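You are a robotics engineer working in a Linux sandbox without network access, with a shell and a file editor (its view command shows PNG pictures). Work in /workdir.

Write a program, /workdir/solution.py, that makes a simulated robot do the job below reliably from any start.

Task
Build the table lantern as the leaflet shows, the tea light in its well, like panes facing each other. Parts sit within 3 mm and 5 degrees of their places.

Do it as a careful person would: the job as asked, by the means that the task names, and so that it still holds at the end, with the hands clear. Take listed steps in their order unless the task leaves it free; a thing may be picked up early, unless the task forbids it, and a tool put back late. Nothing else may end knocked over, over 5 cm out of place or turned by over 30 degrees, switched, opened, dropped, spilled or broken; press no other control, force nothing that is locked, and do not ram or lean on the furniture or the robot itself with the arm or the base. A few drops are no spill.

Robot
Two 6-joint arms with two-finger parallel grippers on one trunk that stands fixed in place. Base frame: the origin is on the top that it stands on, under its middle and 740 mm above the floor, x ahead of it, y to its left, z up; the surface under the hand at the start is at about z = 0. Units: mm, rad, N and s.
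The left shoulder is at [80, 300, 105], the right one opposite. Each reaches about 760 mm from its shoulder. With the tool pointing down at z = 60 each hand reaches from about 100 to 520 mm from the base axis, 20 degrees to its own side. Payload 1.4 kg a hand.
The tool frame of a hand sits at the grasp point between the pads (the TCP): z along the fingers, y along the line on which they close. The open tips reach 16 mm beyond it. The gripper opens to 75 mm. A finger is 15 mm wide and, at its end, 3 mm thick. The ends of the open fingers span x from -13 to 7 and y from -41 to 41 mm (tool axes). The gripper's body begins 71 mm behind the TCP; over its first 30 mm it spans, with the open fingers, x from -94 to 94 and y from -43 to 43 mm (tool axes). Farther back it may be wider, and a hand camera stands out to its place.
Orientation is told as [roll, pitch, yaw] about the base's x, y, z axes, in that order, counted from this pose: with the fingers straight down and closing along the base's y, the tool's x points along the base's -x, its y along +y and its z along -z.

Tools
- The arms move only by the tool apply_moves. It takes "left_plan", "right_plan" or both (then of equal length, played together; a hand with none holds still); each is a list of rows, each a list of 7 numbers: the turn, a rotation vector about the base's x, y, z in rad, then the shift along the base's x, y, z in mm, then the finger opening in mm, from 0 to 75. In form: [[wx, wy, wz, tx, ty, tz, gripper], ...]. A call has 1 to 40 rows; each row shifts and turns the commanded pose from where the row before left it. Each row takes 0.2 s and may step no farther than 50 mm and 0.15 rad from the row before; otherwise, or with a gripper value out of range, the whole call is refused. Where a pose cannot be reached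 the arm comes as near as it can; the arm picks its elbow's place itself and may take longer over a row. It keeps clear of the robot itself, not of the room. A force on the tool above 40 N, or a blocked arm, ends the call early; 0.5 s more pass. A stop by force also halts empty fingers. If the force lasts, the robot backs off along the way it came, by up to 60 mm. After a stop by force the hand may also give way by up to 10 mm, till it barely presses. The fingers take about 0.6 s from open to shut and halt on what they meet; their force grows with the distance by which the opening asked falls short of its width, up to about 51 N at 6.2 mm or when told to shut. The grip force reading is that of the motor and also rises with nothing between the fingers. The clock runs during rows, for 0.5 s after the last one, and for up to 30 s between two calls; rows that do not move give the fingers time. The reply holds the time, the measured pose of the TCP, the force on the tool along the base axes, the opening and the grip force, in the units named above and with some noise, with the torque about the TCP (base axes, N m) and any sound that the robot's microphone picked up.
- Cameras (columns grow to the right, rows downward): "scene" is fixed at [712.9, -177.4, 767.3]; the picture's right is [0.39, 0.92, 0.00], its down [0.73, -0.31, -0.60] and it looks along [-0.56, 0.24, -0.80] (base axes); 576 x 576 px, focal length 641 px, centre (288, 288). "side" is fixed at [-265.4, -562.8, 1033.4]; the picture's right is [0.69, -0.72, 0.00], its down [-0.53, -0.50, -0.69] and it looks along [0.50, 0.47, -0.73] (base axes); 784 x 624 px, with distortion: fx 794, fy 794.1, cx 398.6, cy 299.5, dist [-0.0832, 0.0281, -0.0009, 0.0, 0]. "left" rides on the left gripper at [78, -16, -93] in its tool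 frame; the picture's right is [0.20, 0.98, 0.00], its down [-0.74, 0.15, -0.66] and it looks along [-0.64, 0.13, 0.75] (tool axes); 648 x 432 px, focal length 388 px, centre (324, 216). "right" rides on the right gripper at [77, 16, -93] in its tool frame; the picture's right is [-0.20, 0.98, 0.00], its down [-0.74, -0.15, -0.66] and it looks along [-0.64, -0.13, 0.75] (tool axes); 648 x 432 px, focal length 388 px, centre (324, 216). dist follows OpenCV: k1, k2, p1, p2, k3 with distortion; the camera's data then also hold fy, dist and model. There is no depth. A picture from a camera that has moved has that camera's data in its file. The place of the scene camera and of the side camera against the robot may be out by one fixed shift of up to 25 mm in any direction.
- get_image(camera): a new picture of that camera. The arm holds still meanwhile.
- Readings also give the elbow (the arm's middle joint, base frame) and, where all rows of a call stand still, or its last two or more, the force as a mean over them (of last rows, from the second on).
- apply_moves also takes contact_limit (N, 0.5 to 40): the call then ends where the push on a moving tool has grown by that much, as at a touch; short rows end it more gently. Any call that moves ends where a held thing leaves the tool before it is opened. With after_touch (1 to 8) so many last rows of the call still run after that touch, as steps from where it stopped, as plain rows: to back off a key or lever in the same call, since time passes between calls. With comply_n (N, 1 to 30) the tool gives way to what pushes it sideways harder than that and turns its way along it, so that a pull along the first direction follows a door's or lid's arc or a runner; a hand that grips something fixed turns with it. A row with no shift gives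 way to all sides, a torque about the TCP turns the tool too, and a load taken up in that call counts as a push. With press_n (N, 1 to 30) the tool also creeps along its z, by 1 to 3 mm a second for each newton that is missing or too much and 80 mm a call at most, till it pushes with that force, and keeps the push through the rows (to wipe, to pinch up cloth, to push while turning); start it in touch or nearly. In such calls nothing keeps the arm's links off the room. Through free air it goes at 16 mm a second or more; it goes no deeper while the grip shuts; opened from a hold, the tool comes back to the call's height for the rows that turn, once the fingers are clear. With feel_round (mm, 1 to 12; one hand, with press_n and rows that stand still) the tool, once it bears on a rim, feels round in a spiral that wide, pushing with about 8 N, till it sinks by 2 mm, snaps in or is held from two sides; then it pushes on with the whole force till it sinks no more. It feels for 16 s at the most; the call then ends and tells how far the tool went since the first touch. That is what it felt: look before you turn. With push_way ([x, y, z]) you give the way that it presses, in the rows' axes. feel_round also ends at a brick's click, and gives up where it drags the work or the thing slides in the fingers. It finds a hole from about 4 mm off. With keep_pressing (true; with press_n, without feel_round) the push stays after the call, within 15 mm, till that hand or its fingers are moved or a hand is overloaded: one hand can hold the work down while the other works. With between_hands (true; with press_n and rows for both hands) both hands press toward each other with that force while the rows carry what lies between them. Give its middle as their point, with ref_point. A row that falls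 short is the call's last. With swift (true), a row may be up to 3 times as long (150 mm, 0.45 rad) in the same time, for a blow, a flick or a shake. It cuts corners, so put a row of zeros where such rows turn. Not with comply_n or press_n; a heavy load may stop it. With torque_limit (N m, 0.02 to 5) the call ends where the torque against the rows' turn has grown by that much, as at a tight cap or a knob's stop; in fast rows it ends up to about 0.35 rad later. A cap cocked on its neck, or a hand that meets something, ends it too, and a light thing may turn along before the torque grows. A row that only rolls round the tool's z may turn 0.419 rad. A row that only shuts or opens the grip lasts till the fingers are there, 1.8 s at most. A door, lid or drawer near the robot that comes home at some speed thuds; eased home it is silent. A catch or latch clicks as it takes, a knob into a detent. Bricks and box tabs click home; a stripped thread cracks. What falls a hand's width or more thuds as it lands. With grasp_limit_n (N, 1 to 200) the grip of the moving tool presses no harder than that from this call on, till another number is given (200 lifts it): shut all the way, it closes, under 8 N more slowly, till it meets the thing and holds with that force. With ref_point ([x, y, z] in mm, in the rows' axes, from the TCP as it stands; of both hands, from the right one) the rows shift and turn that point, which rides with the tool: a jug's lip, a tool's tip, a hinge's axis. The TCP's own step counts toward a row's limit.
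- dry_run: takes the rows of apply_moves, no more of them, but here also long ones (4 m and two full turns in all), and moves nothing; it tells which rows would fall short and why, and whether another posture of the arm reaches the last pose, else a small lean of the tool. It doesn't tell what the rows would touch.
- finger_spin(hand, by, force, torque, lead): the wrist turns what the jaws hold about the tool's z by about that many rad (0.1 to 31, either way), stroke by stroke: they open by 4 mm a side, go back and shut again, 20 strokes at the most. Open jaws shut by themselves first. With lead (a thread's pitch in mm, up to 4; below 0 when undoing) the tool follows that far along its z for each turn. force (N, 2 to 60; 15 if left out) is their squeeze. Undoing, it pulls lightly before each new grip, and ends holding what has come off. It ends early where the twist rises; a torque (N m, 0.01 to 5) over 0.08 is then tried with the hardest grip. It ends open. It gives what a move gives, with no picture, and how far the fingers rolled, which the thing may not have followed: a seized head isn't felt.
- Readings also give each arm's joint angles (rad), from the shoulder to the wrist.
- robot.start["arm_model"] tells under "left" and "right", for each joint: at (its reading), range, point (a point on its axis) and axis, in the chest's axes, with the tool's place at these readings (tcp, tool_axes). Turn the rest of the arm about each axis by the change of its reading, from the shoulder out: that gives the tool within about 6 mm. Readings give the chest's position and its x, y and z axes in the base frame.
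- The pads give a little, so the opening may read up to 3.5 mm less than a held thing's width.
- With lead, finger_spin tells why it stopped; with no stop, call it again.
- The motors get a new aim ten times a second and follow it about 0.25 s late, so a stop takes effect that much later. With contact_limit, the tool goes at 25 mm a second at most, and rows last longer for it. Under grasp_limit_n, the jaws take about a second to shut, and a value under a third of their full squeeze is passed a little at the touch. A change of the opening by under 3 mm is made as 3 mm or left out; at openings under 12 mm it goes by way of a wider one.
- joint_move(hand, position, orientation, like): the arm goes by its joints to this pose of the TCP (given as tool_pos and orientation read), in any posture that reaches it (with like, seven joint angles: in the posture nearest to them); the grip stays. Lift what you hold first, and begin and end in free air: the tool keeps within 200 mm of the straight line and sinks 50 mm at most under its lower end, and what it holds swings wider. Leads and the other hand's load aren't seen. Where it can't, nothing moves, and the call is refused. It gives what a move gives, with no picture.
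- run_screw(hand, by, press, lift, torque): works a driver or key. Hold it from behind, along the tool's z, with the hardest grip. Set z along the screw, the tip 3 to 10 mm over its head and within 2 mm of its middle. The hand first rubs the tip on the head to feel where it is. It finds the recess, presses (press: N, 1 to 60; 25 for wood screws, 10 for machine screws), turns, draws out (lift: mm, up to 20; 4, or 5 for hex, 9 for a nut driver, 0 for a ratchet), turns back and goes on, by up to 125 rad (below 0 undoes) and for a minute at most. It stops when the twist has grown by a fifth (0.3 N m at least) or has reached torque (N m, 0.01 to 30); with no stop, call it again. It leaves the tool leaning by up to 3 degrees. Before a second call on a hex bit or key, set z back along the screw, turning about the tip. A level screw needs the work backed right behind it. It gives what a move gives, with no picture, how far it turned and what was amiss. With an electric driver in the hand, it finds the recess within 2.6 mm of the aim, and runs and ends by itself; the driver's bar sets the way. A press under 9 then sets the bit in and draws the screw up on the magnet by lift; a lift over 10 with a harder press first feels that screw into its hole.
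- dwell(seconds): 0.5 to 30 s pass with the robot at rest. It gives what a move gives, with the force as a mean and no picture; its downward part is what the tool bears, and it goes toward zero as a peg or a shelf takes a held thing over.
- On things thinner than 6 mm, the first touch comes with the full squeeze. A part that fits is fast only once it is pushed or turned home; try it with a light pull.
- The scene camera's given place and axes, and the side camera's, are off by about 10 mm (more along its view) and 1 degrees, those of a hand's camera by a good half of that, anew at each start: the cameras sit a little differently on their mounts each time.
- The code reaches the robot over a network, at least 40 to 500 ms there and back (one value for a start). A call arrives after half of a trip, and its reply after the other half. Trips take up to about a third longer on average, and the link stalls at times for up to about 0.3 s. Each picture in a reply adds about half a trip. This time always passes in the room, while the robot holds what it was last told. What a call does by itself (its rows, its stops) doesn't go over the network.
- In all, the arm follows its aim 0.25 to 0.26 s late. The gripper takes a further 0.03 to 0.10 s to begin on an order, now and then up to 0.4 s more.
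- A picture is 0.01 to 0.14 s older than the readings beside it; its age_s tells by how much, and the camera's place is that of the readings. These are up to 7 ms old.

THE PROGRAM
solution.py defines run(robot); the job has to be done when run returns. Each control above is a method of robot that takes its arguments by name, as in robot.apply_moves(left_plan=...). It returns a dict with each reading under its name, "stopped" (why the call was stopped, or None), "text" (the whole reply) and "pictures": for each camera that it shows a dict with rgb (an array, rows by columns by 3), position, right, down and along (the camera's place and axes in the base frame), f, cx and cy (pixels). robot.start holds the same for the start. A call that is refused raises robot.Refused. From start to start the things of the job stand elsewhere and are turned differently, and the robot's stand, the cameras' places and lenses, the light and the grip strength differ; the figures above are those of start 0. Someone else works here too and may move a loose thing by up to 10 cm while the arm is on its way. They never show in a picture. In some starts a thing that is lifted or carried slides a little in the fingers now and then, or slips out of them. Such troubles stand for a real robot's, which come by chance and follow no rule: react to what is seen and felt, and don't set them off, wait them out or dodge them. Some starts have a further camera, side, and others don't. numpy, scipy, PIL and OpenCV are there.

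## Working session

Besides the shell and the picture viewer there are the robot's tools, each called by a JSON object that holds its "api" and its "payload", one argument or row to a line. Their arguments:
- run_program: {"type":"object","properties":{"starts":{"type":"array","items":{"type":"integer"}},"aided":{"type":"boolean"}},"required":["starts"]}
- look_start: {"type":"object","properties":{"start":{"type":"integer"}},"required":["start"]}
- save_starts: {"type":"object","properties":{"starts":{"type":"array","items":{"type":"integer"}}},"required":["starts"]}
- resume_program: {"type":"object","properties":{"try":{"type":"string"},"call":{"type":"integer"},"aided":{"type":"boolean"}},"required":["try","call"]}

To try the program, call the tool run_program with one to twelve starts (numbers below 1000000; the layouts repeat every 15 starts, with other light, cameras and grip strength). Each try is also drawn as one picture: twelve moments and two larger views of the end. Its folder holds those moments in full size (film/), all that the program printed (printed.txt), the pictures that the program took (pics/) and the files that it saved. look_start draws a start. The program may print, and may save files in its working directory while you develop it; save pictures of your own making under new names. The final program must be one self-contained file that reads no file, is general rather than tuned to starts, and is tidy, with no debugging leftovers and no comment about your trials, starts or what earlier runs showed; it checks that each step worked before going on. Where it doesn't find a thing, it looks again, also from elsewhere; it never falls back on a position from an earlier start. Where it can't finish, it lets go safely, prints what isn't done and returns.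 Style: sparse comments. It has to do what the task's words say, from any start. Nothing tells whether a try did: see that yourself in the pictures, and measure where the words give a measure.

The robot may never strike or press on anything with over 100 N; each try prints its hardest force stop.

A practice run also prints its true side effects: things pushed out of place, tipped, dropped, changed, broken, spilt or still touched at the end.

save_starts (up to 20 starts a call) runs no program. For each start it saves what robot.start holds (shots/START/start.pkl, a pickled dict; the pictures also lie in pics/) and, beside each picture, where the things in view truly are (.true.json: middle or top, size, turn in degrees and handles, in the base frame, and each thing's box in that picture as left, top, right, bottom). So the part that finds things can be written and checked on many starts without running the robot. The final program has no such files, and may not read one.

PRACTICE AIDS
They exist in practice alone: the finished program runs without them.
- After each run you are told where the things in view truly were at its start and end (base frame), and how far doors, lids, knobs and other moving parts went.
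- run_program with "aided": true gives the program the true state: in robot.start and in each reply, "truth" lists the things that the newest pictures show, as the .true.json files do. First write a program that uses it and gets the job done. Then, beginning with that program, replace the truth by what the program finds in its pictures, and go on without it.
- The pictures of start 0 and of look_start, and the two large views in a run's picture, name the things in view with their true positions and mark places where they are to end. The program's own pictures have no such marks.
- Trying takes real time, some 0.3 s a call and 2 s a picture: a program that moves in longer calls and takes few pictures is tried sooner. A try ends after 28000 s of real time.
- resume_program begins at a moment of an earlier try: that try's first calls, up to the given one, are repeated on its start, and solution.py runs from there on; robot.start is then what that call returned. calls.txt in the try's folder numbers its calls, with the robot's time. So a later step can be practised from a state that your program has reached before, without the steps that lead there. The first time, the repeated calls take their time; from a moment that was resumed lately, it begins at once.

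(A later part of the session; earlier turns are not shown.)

```bash
cd /workdir/dev && cat src/a_geom.py src/b_shape.py src/c_parts.py
```

```text
"""Builds the table lantern: tea light, four posts, star panes, heart panes, top frame, roof.

The hand cameras match 3D edge models of the parts. One Kalman filter holds the poses of all parts
and the errors of both arms, and every part is steered into its seat from that estimate.
"""
import contextlib
import functools
import itertools

import cv2
import numpy as np
from scipy.linalg import block_diag
from scipy.spatial import ConvexHull
from scipy.spatial.distance import cdist
from scipy.spatial.transform import Rotation

HANDS = ("left", "right")
JOINTS = [0, 1, 3, 4, 5, 6]
DOWN = np.diag([-1.0, 1.0, -1.0])
DEG = np.pi / 180
RNG = np.random.default_rng(0)
norm = np.linalg.norm


class Failed(Exception):
    """A step could not be done."""


# ---------------------------------------------------------------- poses

def rot(v):
    return Rotation.from_rotvec(v).as_matrix()


def rotvec(R):
    return Rotation.from_matrix(R).as_rotvec()


def pose(R, p):
    T = np.zeros(R.shape[:-2] + (4, 4))
    T[..., :3, :3], T[..., :3, 3], T[..., 3, 3] = R, p, 1
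    return T


def place(x=0.0, y=0.0, z=0.0, yaw=0.0):
    return pose(rot([0, 0, yaw]), [x, y, z])


def inv(T):
    return pose(T[:3, :3].T, -T[:3, :3].T @ T[:3, 3])


def apply(T, P):
    return np.asarray(P) @ T[:3, :3].T + T[:3, 3]


def nudge(v):
    """Pose of a small motion [rotation vector, shift]."""
    return pose(rot(v[:3]), v[3:])


def between(A, B):
    """Motion from A to B in A's axes."""
    D = inv(A) @ B
    return np.r_[rotvec(D[:3, :3]), D[:3, 3]]


def adjoint(T):
    R = T[:3, :3]
    return np.block([[R, np.zeros((3, 3))], [np.cross(T[:3, 3], R.T).T, R]])


def yaw_of(T):
    return np.arctan2(T[1, 0], T[0, 0])


def tilt_of(T):
    return np.arccos(np.clip(T[2, 2], -1, 1))


def tool_axes(heading, lean, roll=0.0):
    return Rotation.from_euler("ZYZ", np.stack([heading, -lean, roll], -1)).as_matrix() @ DOWN


def spread(turn, shift):
    """Covariance of a pose from standard deviations in degrees and mm."""
    return np.diag(np.r_[np.ones(3) * turn * DEG, np.ones(3) * shift] ** 2)


def ramp(x, low, high):
    return np.clip((x - low) / (high - low), 0, 1)


# ---------------------------------------------------------------- shapes

CREASE, RIM, OUTLINE, PRINT = range(4)
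STUFFS = ["wood", "yellow", "red", "blue", "white", "dark"]
UP = np.array([0.0, 0.0, 1.0])
CORNERS = np.array([[1.0, 1.0], [-1.0, 1.0], [-1.0, -1.0], [1.0, -1.0]])


class Shape:
    """Convex solids that hide things, and edges to match. A RIM has a dark hollow beside its first face."""

    def __init__(self, stuff):
        self.stuff = stuff
        self.solids, self.edges = [], []

    def solid(self, points):
        points = np.asarray(points, float)
        planes = np.unique(ConvexHull(points).equations.round(5), axis=0)
        middle = (points.min(0) + points.max(0)) / 2
        self.solids.append((planes, middle, norm(points - middle, axis=1).max(), points))

    def edge(self, a, b, first, second, kind=CREASE, stuff=None):
        """Seen from outside, the first face lies to the left of the way from a to b."""
        self.edges.append(np.r_[a, b, first, second, kind, STUFFS.index(stuff or self.stuff)])

    def loft(self, rings, solid=True, stuff=None, foot=True):
        """A body through counter-clockwise rings, given from the bottom up."""
        rings = np.array(rings)
        ahead = np.roll(rings, -1, 1)
        sides = np.cross((ahead - rings)[:-1], rings[1:] - rings[:-1])
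        sides /= norm(sides, axis=2, keepdims=True)
        caps = np.tile(UP, (1, rings.shape[1], 1))
        faces = np.concatenate([-caps, sides, caps])
        for k, i in np.ndindex(rings.shape[:2]):
            lines = [(rings[k, i], ahead[k, i], faces[k + 1, i], faces[k, i])] if k or foot else []
            if k < len(sides):
                lines.append((rings[k, i], rings[k + 1, i], sides[k, i - 1], sides[k, i]))
            for a, b, first, second in lines:
                self.edge(a, b, first, second, OUTLINE if first @ second > 0.8 else CREASE, stuff)
        if solid:
            self.solid(rings.reshape(-1, 3))

    def hollow(self, outline, kind=RIM, up=1):
        for a, b in zip(outline, np.roll(outline, -1, 0)):
            wall = np.cross(UP, b - a) / norm(b - a)
            self.edge(*((b, a) if up > 0 else (a, b)), UP * up, wall, kind)

    def done(self, blocks=None):
        """Adds boxes to keep clear of, and balls that stand for the shape while it is carried."""
        self.edges = np.array(self.edges)
        self.points = np.vstack([s[3] for s in self.solids])
        self.middle = (self.points.min(0) + self.points.max(0)) / 2
        blocks = [np.array(b, float) for b in blocks or [s[3] for s in self.solids]]
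        self.boxes = [((b.min(0) + b.max(0)) / 2, np.ptp(b, axis=0) / 2) for b in blocks]
        centres = np.vstack([middle + lattice(np.maximum(half - 7, 0), 19) for middle, half in self.boxes])
        self.balls = np.c_[centres, np.full(len(centres), 10.0)]
        return self

    def hides(self, eye, P, grow=0.0):
        """Which points lie behind this shape as seen from the eye, all in the shape's axes."""
        hidden = np.zeros(len(P), bool)
        rays = P - eye
        length = (rays * rays).sum(1)
        for planes, middle, radius, _ in self.solids:
            t = np.clip(rays @ (middle - eye) / length, 0, 1)
            near = np.flatnonzero(~hidden & (norm(eye + rays * t[:, None] - middle, axis=1) < radius + 2 * abs(grow)))
            if len(near):
                rate = rays[near] @ planes[:, :3].T
                rate[np.abs(rate) < 1e-9] = 1e-9
                t = (grow - planes[:, :3] @ eye - planes[:, 3]) / rate
                hidden[near] = np.where(rate < 0, t, 0).max(1, initial=0) < np.where(rate > 0, t, 1).min(1, initial=1)
        return hidden


def lattice(half, spacing):
    lines = [np.linspace(-h, h, int(np.ceil(2 * h / spacing)) + 1) if h > 2 else [0.0] for h in half]
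    return np.array(list(itertools.product(*lines)))


def square(half, z, at=(0, 0), radius=0.0):
    xy = CORNERS * (np.asarray(half) - radius)
    if radius:
        turns = (np.arange(4)[:, None] + np.linspace(0, 1, 4)) * np.pi / 2
        xy = (xy[:, None] + radius * np.stack([np.cos(turns), np.sin(turns)], -1)).reshape(-1, 2)
    return np.c_[xy + at, np.full(len(xy), z)]


def circle(radius, z, count=24):
    turns = np.arange(count) * 2 * np.pi / count
    return np.c_[radius * np.cos(turns), radius * np.sin(turns), np.full(count, z)]


# ---------------------------------------------------------------- the kit, in mm

PITCH = 52.0
BASE_TOP = 20.0
WELL_DEPTH = 4.0
POST_LENGTH = 132.0
TENON = 11.0
SHOULDER = BASE_TOP + POST_LENGTH - 2 * TENON
FRAME_HEIGHT = 16.0
PLUG = 8.0


def slab(half, low, high):
    return [square(half, z, radius=4) for z in (low, high)]


def base_shape():
    shape = Shape("wood")
    shape.loft(slab(66, 2.2, BASE_TOP))
    for corner in CORNERS:
        shape.hollow(square(5.25, BASE_TOP, corner * PITCH))
    shape.hollow(circle(19.8, BASE_TOP))
    return shape.done()


def holder_shape(half, height):
    shape = Shape("wood")
    shape.loft(slab(half, 2.1, height))
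    return shape.done()


def frame_shape():
    shape = Shape("wood")
    outside = slab(66, 0, FRAME_HEIGHT)
    shape.loft(outside, solid=False)
    for z, up in ((0, -1), (FRAME_HEIGHT, 1)):
        shape.hollow(square(40, z), CREASE, up)
        for corner in CORNERS:
            shape.hollow(square(5.5, z, corner * PITCH), RIM, up)
    for k in range(4):
        bar = np.vstack([np.roll(outside[0], -4 * k - 1, 0)[:6], np.roll(square(40, 0), -k, 0)[:2]])
        shape.solid(np.vstack([bar, bar + UP * FRAME_HEIGHT]))
    return shape.done()


def post_shape():
    """A square core with pointed ends and four ribs; the grooves between them flare at both ends."""
    shape = Shape("wood")
    low, high, groove = TENON, POST_LENGTH - TENON, 1.82
    shape.loft([square(3, 0), square(5, 3), square(5, POST_LENGTH - 3), square(3, POST_LENGTH)])
    levels = (low, 3.5), (low + 3, groove), (high - 3, groove), (high, 3.5)
    rib = [(x, y, z) for z, side in levels for x in (side, 9) for y in (side, 9)]
    X, Y = np.eye(3)[:2]
    lines = [((9, 9, low), (9, 9, high), X, Y, CREASE),
             ((9, groove, high - 3), (9, groove, low + 3), X, -Y, RIM),
             ((groove, 9, low + 3), (groove, 9, high - 3), Y, -X, RIM),
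             ((9, 3.5, low), (9, 9, low), X, -UP, CREASE), ((9, 9, low), (3.5, 9, low), Y, -UP, CREASE),
             ((9, 3.5, high), (9, 9, high), UP, X, CREASE), ((9, 9, high), (3.5, 9, high), UP, Y, CREASE)]
    for k in range(4):
        T = place(yaw=k * np.pi / 2)
        shape.solid(apply(T, rib))
        for *vectors, kind in lines:
            shape.edge(*apply(T, vectors), kind)
    return shape.done([[(-9, -9, low), (9, 9, high)], [(-5, -5, 0), (5, 5, POST_LENGTH)]])


def pane_shape(stuff, figure):
    shape = Shape(stuff)
    shape.loft([square((46, 1.5), 0), square((46, 1.5), 108)])
    for side in (-1, 1):
        outline = np.c_[figure[:, 0] * side, np.full(len(figure), 1.5 * side), figure[:, 1]]
        for a, b in zip(outline, np.roll(outline, -1, 0)):
            shape.edge(a, b, [0, side, 0], [0, side, 0], PRINT)
    return shape.done()


def star_figure():
    turns, radii = np.pi / 2 + np.arange(10) * np.pi / 5, np.tile([34.0, 14.3], 5)
    return np.c_[radii * np.cos(turns), 56.4 + radii * np.sin(turns)]


def heart_figure():
    turns = np.linspace(-32, 151, 10) * DEG
    lobe = np.c_[14.85 + 17 * np.cos(turns), 66.6 + 17 * np.sin(turns)]
    return np.vstack([[0, 25.0], lobe, lobe[-2::-1] * [-1, 1]])


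def light_shape():
    shape = Shape("white")
    shape.loft([circle(19, 0.3), circle(19, 16.5)])
    shape.solid(np.vstack([circle(3, 16, 8), circle(5, 25, 8), circle(1, 37, 8)]))
    return shape.done()


def roof_shape():
    shape = Shape("blue")
    shape.loft([square(60, PLUG), square(60, 12.2), square(14, 32.2)])
    shape.loft([circle(r, z, 20) for r, z in ((11, 32.2), (13, 38.5), (13, 54), (11.5, 56))], stuff="wood")
    shape.solid(np.vstack([square(37, 0), square(39, PLUG)]))
    return shape.done()


PAD = np.array([-2.0, 0.0, 10.0])


def grasp(point, lean, heading=0.0):
    """The tool's pose that puts the pads at a point of a part; angles in degrees."""
    R = tool_axes(heading * DEG, lean * DEG)
    return pose(R, point - R @ PAD)


def over(height, lean):
    """The height of the pads when the fingertips end at the given one."""
    return height + 6 * np.cos(lean * DEG) + 8 * abs(np.sin(lean * DEG))


class Kind:
    """A sort of part: how it looks, how it may lie on the table and how it is held.

    turns: how many turns about its z look alike; grasps: pairs of a cost and a tool pose.
    """

    def __init__(self, name, shape, turns, rests=(0,), mouth=0, width=0, opening=0, force=0, grasps=()):
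        self.name, self.shape, self.mouth = name, shape, mouth
        self.width, self.opening, self.force = width, opening, force
        self.turns = np.array([place(yaw=2 * np.pi * k / turns) for k in range(turns)])
        self.costs, self.grasps = np.array([g[0] for g in grasps]), np.array([g[1] for g in grasps])
        tipped = [nudge([angle * DEG, 0, 0, 0, 0, 0]) @ place(*-shape.middle) for angle in rests]
        self.rests = [place(z=-apply(T, shape.points)[:, 2].min()) @ T if tilt_of(T) else place() for T in tipped]


PANE_GRASPS = [(abs(x) / 100 + abs(depth - 26) / 80 + lean / 150, grasp((x, 0, 108 - depth), lean))
               for lean in range(20, 70, 8) for depth in (16, 26, 36) for x in (-26, -10, 6)]
BASE = Kind("base", base_shape(), 4)
POST_HOLDER = Kind("post holder", holder_shape(60, 22), 4)
PANE_HOLDER = Kind("pane holder", holder_shape((60, 95), 24), 2)
LIGHT = Kind("tea light", light_shape(), 24, (0,), WELL_DEPTH, 38, 62, 20,
             [(abs(lean - 10) / 40, grasp((0, 0, over(WELL_DEPTH + 1.5, lean)), lean)) for lean in range(0, 50, 10)])
POST = Kind("post", post_shape(), 4, (90,), TENON, 18, 42, 35,
            [(abs(z - 88) / 80 + abs(lean - 25) / 50, grasp((0, 0, z), lean))
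             for lean in range(15, 130, 10) for z in (45, 70, 88, 104)])
STAR = Kind("star pane", pane_shape("yellow", star_figure()), 2, (90,), POST_LENGTH - TENON, 3, 26, 35, PANE_GRASPS)
HEART = Kind("heart pane", pane_shape("red", heart_figure()), 2, (90,), POST_LENGTH - TENON, 3, 26, 35, PANE_GRASPS)
FRAME = Kind("top frame", frame_shape(), 4, (0,), TENON, 26, 50, 50,
             [(abs(x) / 50 + lean / 60, grasp((x, y, over(2, lean)), lean))
              for lean in range(5, 60, 7) for x in (-18, 0, 18) for y in (-53, 53)])
ROOF = Kind("roof", roof_shape(), 4, (0,), PLUG, 26, 54, 50,
            [(lean / 60, grasp((0, 0, over(37, lean)), lean, heading))
             for lean in range(5, 60, 7) for heading in range(0, 90, 15)])


# ---------------------------------------------------------------- the gripper, in tool axes

FINGER = np.array([[-48, 2.2, -31.4], [-18, 0.13, 1.53], [-5, 0.08, 15.76], [5.64, 0.11, 15.78],
                   [6, 2.82, 15.92], [6.2, 7.56, -11.46], [6.25, 23.6, -50]])


def on_finger(points, side, gap):
    return (np.asarray(points, float) + [0, gap / 2, 0]) * [1, side, 1]


def finger_outline(gap):
    shape = Shape("dark")
    for side in (-1, 1):
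        line = on_finger(FINGER, side, gap)[::-side]
        for a, b in zip(line, line[1:]):
            shape.edge(a, b, [1, 0, 0], [-1, 0, 0], OUTLINE)
    shape.solid(np.vstack([square((43, 56), z, (-44, 0)) for z in (-101, -71)]))
    return shape.done()


@functools.cache
def hand_shape(gap, camera=None):
    shape = Shape("dark")
    knuckle = [(6.2, 0.8, -11.5), (6.2, 7.6, -11.5), (-30, 0.8, -11.5), (-30, 5, -11.5)]
    tip = [(x, y, 15.9) for x in (-5, 6) for y in (0, 2.8)]
    root = [(6.3, 25, -53), (6.3, 26, -67), (6.3, 4, -67), (-10, 26, -75), (-88, 4, -75), (-88, 26, -75)]
    for side in (-1, 1):
        shape.solid(on_finger(tip + knuckle, side, gap))
        shape.solid(on_finger(root + knuckle, side, gap))
    shape.solid(np.vstack([square((44, 56 + gap / 2), z, (-43, 0)) for z in (-101, -63)]))
    if camera:
        shape.solid(np.vstack([square(36, z, (-44, 0)) for z in (-260, -101)]))
        shape.solid(np.vstack([lattice((20, 20, 20), 40) + camera, [(-20, 0, -135)]]))
    return shape.done()


@functools.cache
def hand_balls(gap, camera):
    """Balls (centre, radius) that fill the gripper and its camera."""
    balls = [(-44, 0, -125, 34), (camera[0] + 8, camera[1], camera[2] - 8, 24)]
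    balls += [(x, camera[1] / 2, -122, 14) for x in (0, 25, 50)]
    for side in (-1, 1):
        for z, radius in ((14, 2.2), (9.5, 2.6), (4, 3.2), (-3, 4), (-12, 5.2), (-24, 8), (-40, 12), (-58, 16)):
            far = min(-5, -19 + 0.9 * z) + radius * 0.7
            for x in np.linspace(far, 6.5 - radius * 0.8, int((6 - far) / (2 * radius)) + 2):
                balls.append((x, side * (gap / 2 + radius * 0.9), z, radius))
        balls += [(x, side * y, -87, 20) for x in (-15, -44, -73) for y in (14, 28 + gap / 4, 41 + gap / 2)]
    return np.array(balls, float)
```

```bash
cd /workdir/dev && cat src/d_match.py src/e_belief.py src/f_arm.py
```

```text
# ---------------------------------------------------------------- pictures

TABLE_COLOUR = np.array([100, 115, 84], np.float32)


def likeness(colours, stuff):
    """How much each colour looks like a material, from 0 to 1."""
    r, g, b = np.moveaxis(np.asarray(colours, np.float32) + 5, -1, 0)
    warm, deep = np.log(r / g), np.log(g / b)
    if stuff == "table":
        return ramp(-warm, 0.0, 0.08) * ramp(deep, 0.0, 0.1)
    if stuff == "wood":
        return ramp(warm, 0.03, 0.14) * ramp(deep, 0.12, 0.26)
    if stuff == "yellow":
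        return ramp(warm, 0.0, 0.1) * ramp(deep, 0.12, 0.3)
    if stuff == "red":
        return ramp(warm - deep, 0.05, 0.25) * ramp(warm, 0.15, 0.3)
    if stuff == "blue":
        return ramp(-deep, 0.05, 0.2) * ramp(-warm, 0.05, 0.2)
    if stuff == "white":
        return ramp(warm, -0.08, 0.0) * ramp(-deep, -0.5, -0.36) * ramp(g, 50, 85)
    return ramp(-np.abs(deep - warm), -0.36, -0.2) * ramp(-g, -150, -110) * ramp(-warm, -0.36, -0.26)


class Picture:
    def __init__(self, data):
        self.f = data["f"]
        self.centre = np.array([data["cx"], data["cy"]]) - 0.5
        axes = np.array([data["right"], data["down"], data["along"]]).T
        self.told = pose(Rotation.from_matrix(axes).as_matrix(), data["position"])
        self.rgb = cv2.GaussianBlur(np.asarray(data["rgb"], np.float32), (0, 0), 0.6)
        self.size = np.array(self.rgb.shape[1::-1])

    def table_colours(self):
        colours = self.rgb[::12, ::12].reshape(-1, 3)
        r, g, b = colours.T
        return colours[(r < 1.02 * g) & (b < 0.9 * g) & (g > 40)]

    def project(self, P):
        return self.f * P[..., :2] / np.maximum(P[..., 2:], 1.0) + self.centre

    def shows(self, P, border=3):
        uv = self.project(P)
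        return (P[..., 2] > 15) & (uv > border).all(-1) & (uv < self.size - 1 - border).all(-1)

    def at(self, uv):
        flat = uv.reshape(len(uv), -1, 2).astype(np.float32)
        colours = cv2.remap(self.rgb, flat, None, cv2.INTER_LINEAR, borderMode=cv2.BORDER_REPLICATE)
        return colours.reshape(uv.shape[:-1] + (3,))


class Stretches:
    """The visible edges of a shape at a pose in the camera's axes, cut into short stretches."""

    def __init__(self, picture, shape, T, blockers, step=12.0):
        eye = inv(T)[:3, 3]
        E = shape.edges
        to_eye = eye - (E[:, :3] + E[:, 3:6]) / 2
        first, second = (E[:, 6:9] * to_eye).sum(1) > 0, (E[:, 9:12] * to_eye).sum(1) > 0
        frontal = (E[:, 6:9] * to_eye).sum(1) > 0.3 * norm(to_eye, axis=1)
        use = np.flatnonzero(np.choose(E[:, 12].astype(int), [first | second, frontal, first ^ second, frontal]))
        way = E[use, 3:6] - E[use, :3]
        pixels = norm(np.cross(way, to_eye[use]), axis=1) / (to_eye[use] ** 2).sum(1) * picture.f
        counts = np.clip(np.round(pixels / step), 1, 24).astype(int)
        index, parts = np.repeat(use, counts), np.repeat(counts, counts)
        order = np.arange(len(index)) - np.repeat(np.cumsum(counts) - counts, counts)
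        way = np.repeat(way, counts, 0) / parts[:, None]
        P = E[index, :3] + way * (order[:, None] + 0.5)
        C = apply(T, P)
        along = picture.project(apply(T, P + way / 2)) - picture.project(apply(T, P - way / 2))
        length = norm(along, axis=1)
        keep = np.flatnonzero(picture.shows(C, 5) & (length > 2.5))
        keep = keep[~shape.hides(eye, P[keep], -0.12)]
        for other, U, grow in blockers:
            keep = keep[~other.hides(inv(U)[:3, 3], apply(inv(U), C[keep]), grow)]
        uv = picture.project(C)
        along /= np.maximum(length, 1e-6)[:, None]
        out = np.c_[-along[:, 1], along[:, 0]] * np.where(first[index], 1, -1)[:, None]
        kind = np.where((first ^ second)[index] & (E[index, 12] != RIM), OUTLINE, E[index, 12])

        # A crease right beside another edge can't be told from it.
        gap = uv[keep][None] - uv[keep][:, None]
        beside = ((np.abs((gap * out[keep][:, None]).sum(2)) < 3.5) & (norm(gap, axis=2) < step)
                  & (np.abs(along[keep] @ along[keep].T) > 0.98) & (index[keep][None] != index[keep][:, None]))
        keep = keep[~(beside.any(1) & (kind[keep] == CREASE))]

        self.picture = picture
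        self.P, self.uv, self.along, self.out = P[keep], uv[keep], along[keep], out[keep]
        self.length, self.kind, self.index = length[keep], kind[keep], index[keep]
        self.stuff = E[self.index, 13].astype(int)
        self.worth = np.sqrt(np.minimum(self.length / step, 1)) * np.where(self.kind == CREASE, 0.4, 1.0)

    def slopes(self, T):
        """Offsets of the stretches along their normals at pose T, and how they change with a nudge."""
        C = apply(T, self.P)
        across = np.c_[self.out, -(self.out * C[:, :2]).sum(1) / C[:, 2]] * (self.picture.f / C[:, 2:])
        across = across @ T[:3, :3]
        return ((self.picture.project(C) - self.uv) * self.out).sum(1), np.c_[np.cross(self.P, across), across]

    def search(self, reach, most=6):
        """The likeliest colour steps on each normal: their offsets and weights."""
        span = int(reach.max()) + 4
        offsets = np.arange(-span, span + 1.0)
        sideways = np.linspace(-0.33, 0.33, 5) * np.minimum(self.length, 14)[:, None]
        uv = (self.uv[:, None, None] + self.out[:, None, None] * offsets[:, None, None]
              + (self.along[:, None] * sideways[..., None])[:, None])
        profile = self.picture.at(uv).mean(2)
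        change = profile[:, 2:] - profile[:, :-2]
        steep = norm(change, axis=2)
        before, mid, after = steep[:, 1:-3], steep[:, 2:-2], steep[:, 3:-1]
        inner, outer = (profile[:, :-6] + profile[:, 1:-5] * 3) / 4, (profile[:, 6:] + profile[:, 5:-1] * 3) / 4
        contrast = mid / (norm(profile[:, 3:-3], axis=2) + 40)
        weight = contrast ** 2 / (contrast ** 2 + 0.05 ** 2) * (0.7 + 0.3 * ramp(contrast, 0.05, 0.25))
        inside, outside = np.zeros_like(weight), np.zeros_like(weight)
        for s in np.unique(self.stuff):
            rows = self.stuff == s
            inside[rows], outside[rows] = likeness(inner[rows], STUFFS[s]), likeness(outer[rows], STUFFS[s])
        darker = change[:, 2:-2].sum(2) < 0
        kind = self.kind[:, None]
        weight *= (0.1 + 0.9 * inside) * np.select(
            [kind == RIM, kind == CREASE, kind == PRINT],
            [darker * (1 - 0.7 * likeness(outer, "table")), 0.1 + 0.9 * outside, change[:, 2:-2, 2] > 0],
            1 - 0.35 * outside)
        weight *= (mid >= before) & (mid > after) & (np.abs(offsets[3:-3]) <= reach[:, None])
        where = offsets[3:-3] + np.clip((after - before) / np.maximum(2 * (2 * mid - before - after), 1e-6), -0.5, 0.5)
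        best = np.argsort(-weight, axis=1)[:, :most]
        self.found, self.weight = np.take_along_axis(where, best, 1), np.take_along_axis(weight, best, 1)

    def pull(self, offsets, width):
        """For given offsets: how well each stretch is borne out, and the way to its colour step."""
        miss = self.found - offsets[..., None]
        fit = self.weight * np.exp(-0.5 * (miss / width) ** 2)
        best = fit.argmax(-1)[..., None]
        return np.take_along_axis(fit, best, -1)[..., 0], np.take_along_axis(miss, best, -1)[..., 0]


class Match:
    """The pose of a shape in a picture, near a guess with a given covariance."""

    def __init__(self, picture, shape, guess, cov, blockers=(), tries=240):
        self.T, self.support, self.share, self.size = guess, 0.0, 0.0, 0.0
        self.guess, self.stiff = guess, np.linalg.inv(cov)
        for stage in range(4):
            edges = Stretches(picture, shape, self.T, blockers)
            self.size = edges.worth.sum()
            if len(edges.P) < 6:
                self.support = self.share = 0.0
                return
            J = edges.slopes(self.T)[1]
            sigma = np.sqrt(np.einsum("ni,ij,nj->n", J, cov, J))
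            edges.search(np.clip(3 * sigma + 3, 4, (45, 12, 4, 4)[stage]), 6 if stage < 2 else 3)
            before = self.T
            if stage < 2:
                self.T = self.T @ nudge(self.best_draw(edges, J, cov, tries // (1 + stage)))
            self.settle(edges)
            if stage and np.abs(J @ between(before, self.T)).max() < 1:
                break

    def best_draw(self, edges, J, cov, tries):
        """Draws poses that each meet a few colour steps exactly and keeps the best supported one."""
        home = between(self.T, self.guess)
        x, S = np.tile(home, (tries, 1)), np.tile(cov, (tries, 1, 1))
        odds = edges.weight[:, 0] * edges.worth / np.sqrt(np.bincount(edges.index)[edges.index]) + 1e-9
        for i in RNG.choice(len(J), (12, tries), p=odds / odds.sum()):
            gain = np.einsum("hij,hj->hi", S, J[i])
            var = (gain * J[i]).sum(1) + 0.5
            miss = edges.found[i] - (J[i] * x).sum(1)[:, None]
            chance = np.cumsum(edges.weight[i] ** 2 * np.exp(-0.4 * miss ** 2 / var[:, None]), 1)
            pick = (chance < (RNG.random(tries) * (chance[:, -1] + 0.03))[:, None]).sum(1)
            gain *= (pick < miss.shape[1])[:, None]
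            x += gain * (miss[np.arange(tries), pick % miss.shape[1]] / var)[:, None]
            S -= gain[:, :, None] * gain[:, None] / var[:, None, None]
        x[0] = 0

        def merit(x, width):
            return edges.pull(x @ J.T, width)[0] @ edges.worth - 0.3 * (((x - home) @ self.stiff) * (x - home)).sum(1)

        x = x[np.argsort(-merit(x, 1.8))[:16]]
        for width in (2.5, 1.8, 1.2, 1.0):
            fit, miss = edges.pull(x @ J.T, width)
            fit = fit * edges.worth * 2
            A = (J.T * fit[:, None]) @ J + self.stiff
            x += np.linalg.solve(A, ((fit * miss) @ J - (x - home) @ self.stiff)[..., None])[..., 0]
        return x[merit(x, 0.9).argmax()]

    def settle(self, edges):
        # Stretches of one edge share their error, so a long edge counts less than its length.
        trust = edges.worth / (0.3 ** 2 + 0.15 ** 2 * np.bincount(edges.index)[edges.index])
        for width in (1.3, 1.0, 0.8, 0.8):
            offsets, J = edges.slopes(self.T)
            fit, miss = edges.pull(offsets, width)
            self.info = (J.T * fit * trust) @ J
            drive = (fit * trust * miss) @ J
            step = np.linalg.solve(self.info + self.stiff, drive + self.stiff @ between(self.T, self.guess))
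            self.T, self.drive = self.T @ nudge(step), drive - self.info @ step
        self.edges, self.fit, self.miss = edges, fit, miss
        self.support = fit @ edges.worth
        self.share = self.support / self.size


# ---------------------------------------------------------------- the estimate

class Unknown:
    """A pose or a vector whose error the filter tracks."""

    def __init__(self, belief, value, cov):
        self.belief, self.value = belief, value
        self.span = slice(len(belief.cov), len(belief.cov) + len(cov))
        belief.cov = block_diag(belief.cov, cov)
        belief.unknowns.append(self)
        self.prior = cov

    def shift(self, step):
        self.value = self.value @ nudge(step) if self.value.ndim == 2 else self.value + step

    def loosen(self, cov):
        self.belief.cov[self.span, self.span] += cov

    def fade(self, keep, cov):
        """Keeps only a share of what was known, and fills up with the given uncertainty."""
        self.belief.cov[self.span] *= keep
        self.belief.cov[:, self.span] *= keep
        self.loosen(cov * (1 - keep ** 2))

    def reset(self, value, cov):
        self.value, self.prior = value, cov
        self.fade(0, cov)


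class Belief:
    def __init__(self):
        self.cov, self.unknowns = np.zeros((0, 0)), []

    def fuse(self, H, info, drive):
        """Takes in a measurement of H times the errors, given in information form."""
        cross = self.cov @ H.T
        gain = cross @ np.linalg.inv(np.eye(len(H)) + info @ H @ cross)
        self.cov -= gain @ info @ cross.T
        self.cov = (self.cov + self.cov.T) / 2
        step = gain @ drive
        for unknown in self.unknowns:
            unknown.shift(step[unknown.span])


class Body:
    """Something that rides on a parent (the table if None) at an uncertain offset."""

    def __init__(self, belief, parent, offset, cov):
        self.belief, self.parent, self.offset = belief, parent, Unknown(belief, offset, cov)

    def pose(self):
        return self.parent.pose() @ self.offset.value if self.parent else self.offset.value

    def slope(self):
        if self.parent:
            H = adjoint(inv(self.offset.value)) @ self.parent.slope()
        else:
            H = np.zeros((6, len(self.belief.cov)))
        H[:, self.offset.span] += np.eye(6)
        return H

    def seen_from(self, other):
        """The pose in the other's axes, and how it depends on the errors."""
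        T = inv(other.pose()) @ self.pose()
        return T, self.slope() - adjoint(inv(T)) @ other.slope()

    def move_to(self, parent):
        self.offset.value, H = self.seen_from(parent) if parent else (self.pose(), self.slope())
        self.parent = parent
        F = np.eye(len(self.belief.cov))
        F[self.offset.span] = H
        self.belief.cov = F @ self.belief.cov @ F.T


class Part(Body):
    """unrest: how far it may have shifted unseen; lost: the last good look didn't show it."""

    def __init__(self, belief, kind, parent=None, offset=place(z=-500), cov=spread(1, 1)):
        super().__init__(belief, parent, offset, cov)
        self.kind, self.unrest, self.lost = kind, 2 * cov, parent is None
        self.seat, self.votes = None, 0.0

    def middle(self):
        return apply(self.pose(), self.kind.shape.middle)

    def points(self):
        return apply(self.pose(), self.kind.shape.points)

    def root(self):
        return self.parent if isinstance(self.parent, Part) else self

    def held(self):
        return self.root().parent is not None

    def missing(self):
        return self.lost or self.root().lost


# ---------------------------------------------------------------- arms

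def read_pose(reply, side):
    return pose(Rotation.from_euler("xyz", reply[side + "_orientation"]).as_matrix() @ DOWN, reply[side + "_tool_pos"])


class Chain:
    """The nominal kinematics of an arm."""

    AXES = (2, 1, 1, 1, 0, 2)

    def __init__(self, model, chest):
        points, axes = np.array(model["point"])[JOINTS] + chest, np.array(model["axis"])[JOINTS]
        tool = pose(Rotation.from_matrix(np.transpose(model["tool_axes"])).as_matrix(), np.add(model["tcp"], chest))
        wrist = points[5] + axes[5] * ((points[4] - points[5]) @ axes[5])
        self.foot = np.r_[points[0, :2], 0]
        self.lengths = norm([points[2] - points[1], points[3] - points[2], wrist - points[3]], axis=1)
        self.shoulder = np.array([norm(points[1, :2] - points[0, :2]), 0, points[1, 2]])
        self.links = [self.foot, self.shoulder, *np.outer(self.lengths, UP), np.zeros(3)]
        self.reach = -apply(inv(tool), wrist)
        q = self.solve(tool)
        signs = np.sign([F[:3, k] @ axis for F, k, axis in zip(self.frames(q), self.AXES, axes)])
        room = (np.array(model["range"])[JOINTS] - np.array(model["at"])[JOINTS, None]) * signs[:, None]
        self.low, self.high = q + room.min(1), q + room.max(1)

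    def frames(self, q):
        """The poses of the six links and the tool, for any stack of joint angles."""
        T, out = np.eye(4), []
        for j, k in enumerate(self.AXES):
            S = np.broadcast_to(place(*self.links[j]), q.shape[:-1] + (4, 4)).copy()
            a, b = (k + 1) % 3, (k + 2) % 3
            S[..., a, a] = S[..., b, b] = np.cos(q[..., j])
            S[..., b, a] = np.sin(q[..., j])
            S[..., a, b] = -S[..., b, a]
            T = T @ S
            out.append(T)
        return out + [T @ place(*self.reach)]

    def tool(self, q):
        return self.frames(q)[-1]

    def solve(self, T):
        upper, fore, drop = self.lengths
        x, y, z = np.moveaxis(T[..., :3, 3] - T[..., :3, :3] @ self.reach - self.foot, -1, 0)
        turn = np.arctan2(y, x)
        c, s = np.cos(turn)[..., None], np.sin(turn)[..., None]
        ahead, across = c * T[..., 0, :3] + s * T[..., 1, :3], c * T[..., 1, :3] - s * T[..., 0, :3]
        pitch = np.arctan2(ahead[..., 2], T[..., 2, 2]) % (2 * np.pi)
        r, z = np.hypot(x, y) - self.shoulder[0] - drop * np.sin(pitch), z - self.shoulder[2] - drop * np.cos(pitch)
        elbow = np.arccos(np.clip((r * r + z * z - upper ** 2 - fore ** 2) / (2 * upper * fore), -1, 1))
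        lift = np.arctan2(r, z) - np.arctan2(fore * np.sin(elbow), upper + fore * np.cos(elbow))
        return np.stack([turn, lift, elbow, pitch - lift - elbow, -np.arcsin(np.clip(across[..., 2], -1, 1)),
                         np.arctan2(across[..., 0], across[..., 1])], -1)

    def room(self, q):
        """The angle left to the nearest joint limit or singular posture."""
        limits = np.minimum(q - self.low, self.high - q).min(-1)
        return np.minimum(limits, np.minimum(q[..., 2] - 0.45, 1.25 - np.abs(q[..., 4])))

    def jacobian(self, q):
        *links, T = self.frames(q)
        axes = np.array([F[:3, k] for F, k in zip(links, self.AXES)])
        levers = T[:3, 3] - np.array([F[:3, 3] for F in links])
        return np.vstack([(axes @ T[:3, :3]).T, (np.cross(axes, levers) @ T[:3, :3]).T])


# Per joint, in degrees: zero error, gain error, sag and play; their usual size and their spread.
JOINT_ERROR = np.array([[0] * 6, [0] * 6, [0, 0.3, 0.4, 2.9, 0, 0], [0.14, 0.04, 0.02, 0.02, 0.1, 0.04]])
JOINT_DOUBT = np.array([[0.7, 0.7, 0.7, 2.8, 2.8, 2.8], [0.2] * 6, [0.01, 0.2, 0.3, 2, 0.01, 0.01], [0.05] * 6])
STICK = np.array([4, 9, 4, 4, 5, 5]) * 1e-3
LEVER = np.array([400, 400, 330, 240, 200, 170.0])
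WOBBLE = spread(0.12, 0.5)
OPEN = 75.0
LINK_BALLS = [np.array(balls, float) for balls in (
    [(0, 0, 35, 50), (20, 0, 105, 48)],
    [(0, 0, z, 40) for z in np.linspace(60, 264, 5)],
    [(58 * t - 58, 0, 14 + 238 * t, 38) for t in np.linspace(0, 0.8, 5)],
    [(0, 0, 0, 48), (0, 0, 74, 44), (-65, 0, 74, 42), (-50, 0, 30, 40)])]


def stride(way):
    """About how far the hand travels for a change of the joint angles."""
    return norm(way * LEVER, axis=-1)


def carry(F, balls):
    """Balls (centre, radius) that ride on a pose, or on a stack of poses."""
    centres = balls[:, :3] @ np.swapaxes(F[..., :3, :3], -1, -2) + F[..., None, :3, 3]
    return np.concatenate([centres, np.broadcast_to(balls[:, 3:], centres.shape[:-1] + (1,))], -1)


class Arm:
    """An arm with its errors: where the hand truly is for the joint angles that the motors read."""

    def __init__(self, robot, belief, side):
        self.robot, self.side = robot, side
        self.chain = Chain(robot.start["arm_model"][side], robot.start["chest position"])
        self.command = read_pose(robot.start, side)
        self.q = self.first_q = self.chain.solve(self.command)
        self.play = np.zeros(6)
        self.gap = self.opening = float(np.clip(robot.start[side + "_finger_gap"], 0, OPEN))
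        self.stand = Body(belief, None, place(*self.chain.foot), spread(0.8, (9, 9, 6)))
        self.joints = Unknown(belief, JOINT_ERROR.ravel() * DEG, np.diag((JOINT_DOUBT.ravel() * DEG) ** 2))
        self.hand = Body(belief, Body(belief, self, place(z=-1), spread(0.3, 1.2)), place(), WOBBLE)
        self.lens = Picture(robot.start["pictures"][side])
        self.greens = TABLE_COLOUR[None]
        self.mount = inv(self.command) @ self.lens.told
        self.camera = Body(belief, self.hand, self.mount, spread(0.5, (4, 4, 7)))

    def terms(self, q):
        moments = np.zeros_like(q)
        weights = np.sin(np.cumsum(q[..., 1:4], -1)) * [1.22, 0.69, 0.165]
        moments[..., 3:0:-1] = np.cumsum(weights[..., ::-1], -1)
        return np.stack(np.broadcast_arrays(1.0, q - self.first_q, moments, -self.play), -2)

    def bias(self, q):
        return (self.terms(q) * self.joints.value.reshape(4, 6)).sum(-2)

    def origin(self):
        return self.stand.pose() @ place(*-self.chain.foot)

    def tip(self):
        return self.hand.parent.offset.value @ self.hand.offset.value

    def pose(self):
        return self.origin() @ self.chain.tool(self.q + self.bias(self.q))

    def slope(self):
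        H = adjoint(inv(self.pose()) @ self.stand.pose()) @ self.stand.slope()
        J = self.chain.jacobian(self.q + self.bias(self.q))
        H[:, self.joints.span] = np.hstack([J * term for term in self.terms(self.q)])
        return H

    def solve(self, T):
        """The readings at which the hand truly has this pose."""
        true = self.chain.solve(inv(self.origin()) @ T @ inv(self.tip()))
        return true - self.bias(true - self.bias(true))

    def posture(self, q):
        """The balls that fill the links, and the pose of the hand."""
        origin = self.origin()
        frames = [origin @ F for F in self.chain.frames(q + self.bias(q))]
        return np.concatenate([carry(F, b) for F, b in zip(frames, LINK_BALLS)], -2), frames[-1] @ self.tip()

    def gripper(self, gap):
        return hand_balls(round(gap), tuple(self.mount[:3, 3]))

    def sense(self, reading, aims=()):
        """Takes in a new reading; the aims on the way tell on which side of its play each joint lies."""
        travelled = 0.0
        for aim, slack in [(aim, 2 * STICK) for aim in aims] + [(self.chain.solve(reading), 0)]:
            way = np.clip(self.q, aim - slack, aim + slack) - self.q
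            self.q, self.play = self.q + way, np.clip(self.play + way / 0.002, -1, 1)
            travelled += stride(way)
        self.unsettle(np.exp(-travelled / 120))

    def unsettle(self, keep):
        self.hand.offset.value = nudge(between(place(), self.hand.offset.value) * keep)
        self.hand.offset.fade(keep, WOBBLE)

    def picture(self):
        picture = Picture(self.robot.get_image(camera=self.side)["pictures"][self.side])
        if len(self.greens) == 1:
            self.mount = inv(read_pose(self.robot.dwell(seconds=0.5), self.side)) @ picture.told
        self.sense(picture.told @ inv(self.mount))
        # The table top serves as the reference that takes out this camera's colour cast.
        self.greens = np.vstack([self.greens, picture.table_colours()])[-8000:]
        picture.rgb *= TABLE_COLOUR / np.median(self.greens, 0)
        return picture

    def send(self, aims, **options):
        """Commands these joint angles in turn."""
        rows = []
        for T in self.chain.tool(np.array(aims)):
            turn, shift = rotvec(T[:3, :3] @ self.command[:3, :3].T), (T - self.command)[:3, 3]
            count = int(max(norm(turn) / 0.14, norm(shift) / 45)) + 1
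            rows += [np.r_[turn / count, shift / count, self.opening].round(6).tolist()] * count
            self.command = T
        for first in range(0, len(rows), 40):
            reply = self.robot.apply_moves(**{self.side + "_plan": rows[first:first + 40]}, **options)
            reading, self.gap = read_pose(reply, self.side), reply[self.side + "_finger_gap"]
            trouble = reply["stopped"] or next((key for key in reply if "out of reach" in key), None)
            if trouble:
                self.sense(reading)
                self.command = reading
                raise Failed(f"the {self.side} arm stopped: {trouble}")
        self.sense(reading, aims)

    def lead(self):
        return self.chain.solve(self.command) - self.q

    def fingers(self, opening, **options):
        if opening != self.opening:
            self.opening = opening
            self.send([self.q + self.lead()] * 2, **options)

    def relax(self):
        """Takes the lead out of the command, so that the hand neither pushes nor creeps."""
        self.send([self.q + np.clip(self.lead(), -STICK, STICK) / 4])

    def line(self, start, goal, step):
        way = between(start, goal)
        rows = int(np.ceil(max(norm(way[3:]), 250 * norm(way[:3]), 0.01) / step))
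        return self.solve(np.array([start @ nudge(way * t) for t in np.linspace(0, 1, rows + 1)]))

    def glide(self, goal, step=6.0):
        """Moves the hand straight to a pose, each joint led by its friction. That also bounds the push."""
        path = self.line(self.hand.pose(), goal, step)
        if self.chain.room(path[1:]).min() < min(-0.01, self.chain.room(self.q) - 0.01):
            raise Failed(f"the {self.side} arm can't reach that far")
        way = np.diff(path, axis=0)
        sign, lead = np.sign(way), self.lead()
        ahead = sign * np.clip(sign * lead, 0.7 * STICK, 2.5 * STICK)
        self.send(path[1:] + np.where(np.abs(way) * len(way) > 6e-4, ahead, np.clip(lead, -STICK, STICK) / 2))
```

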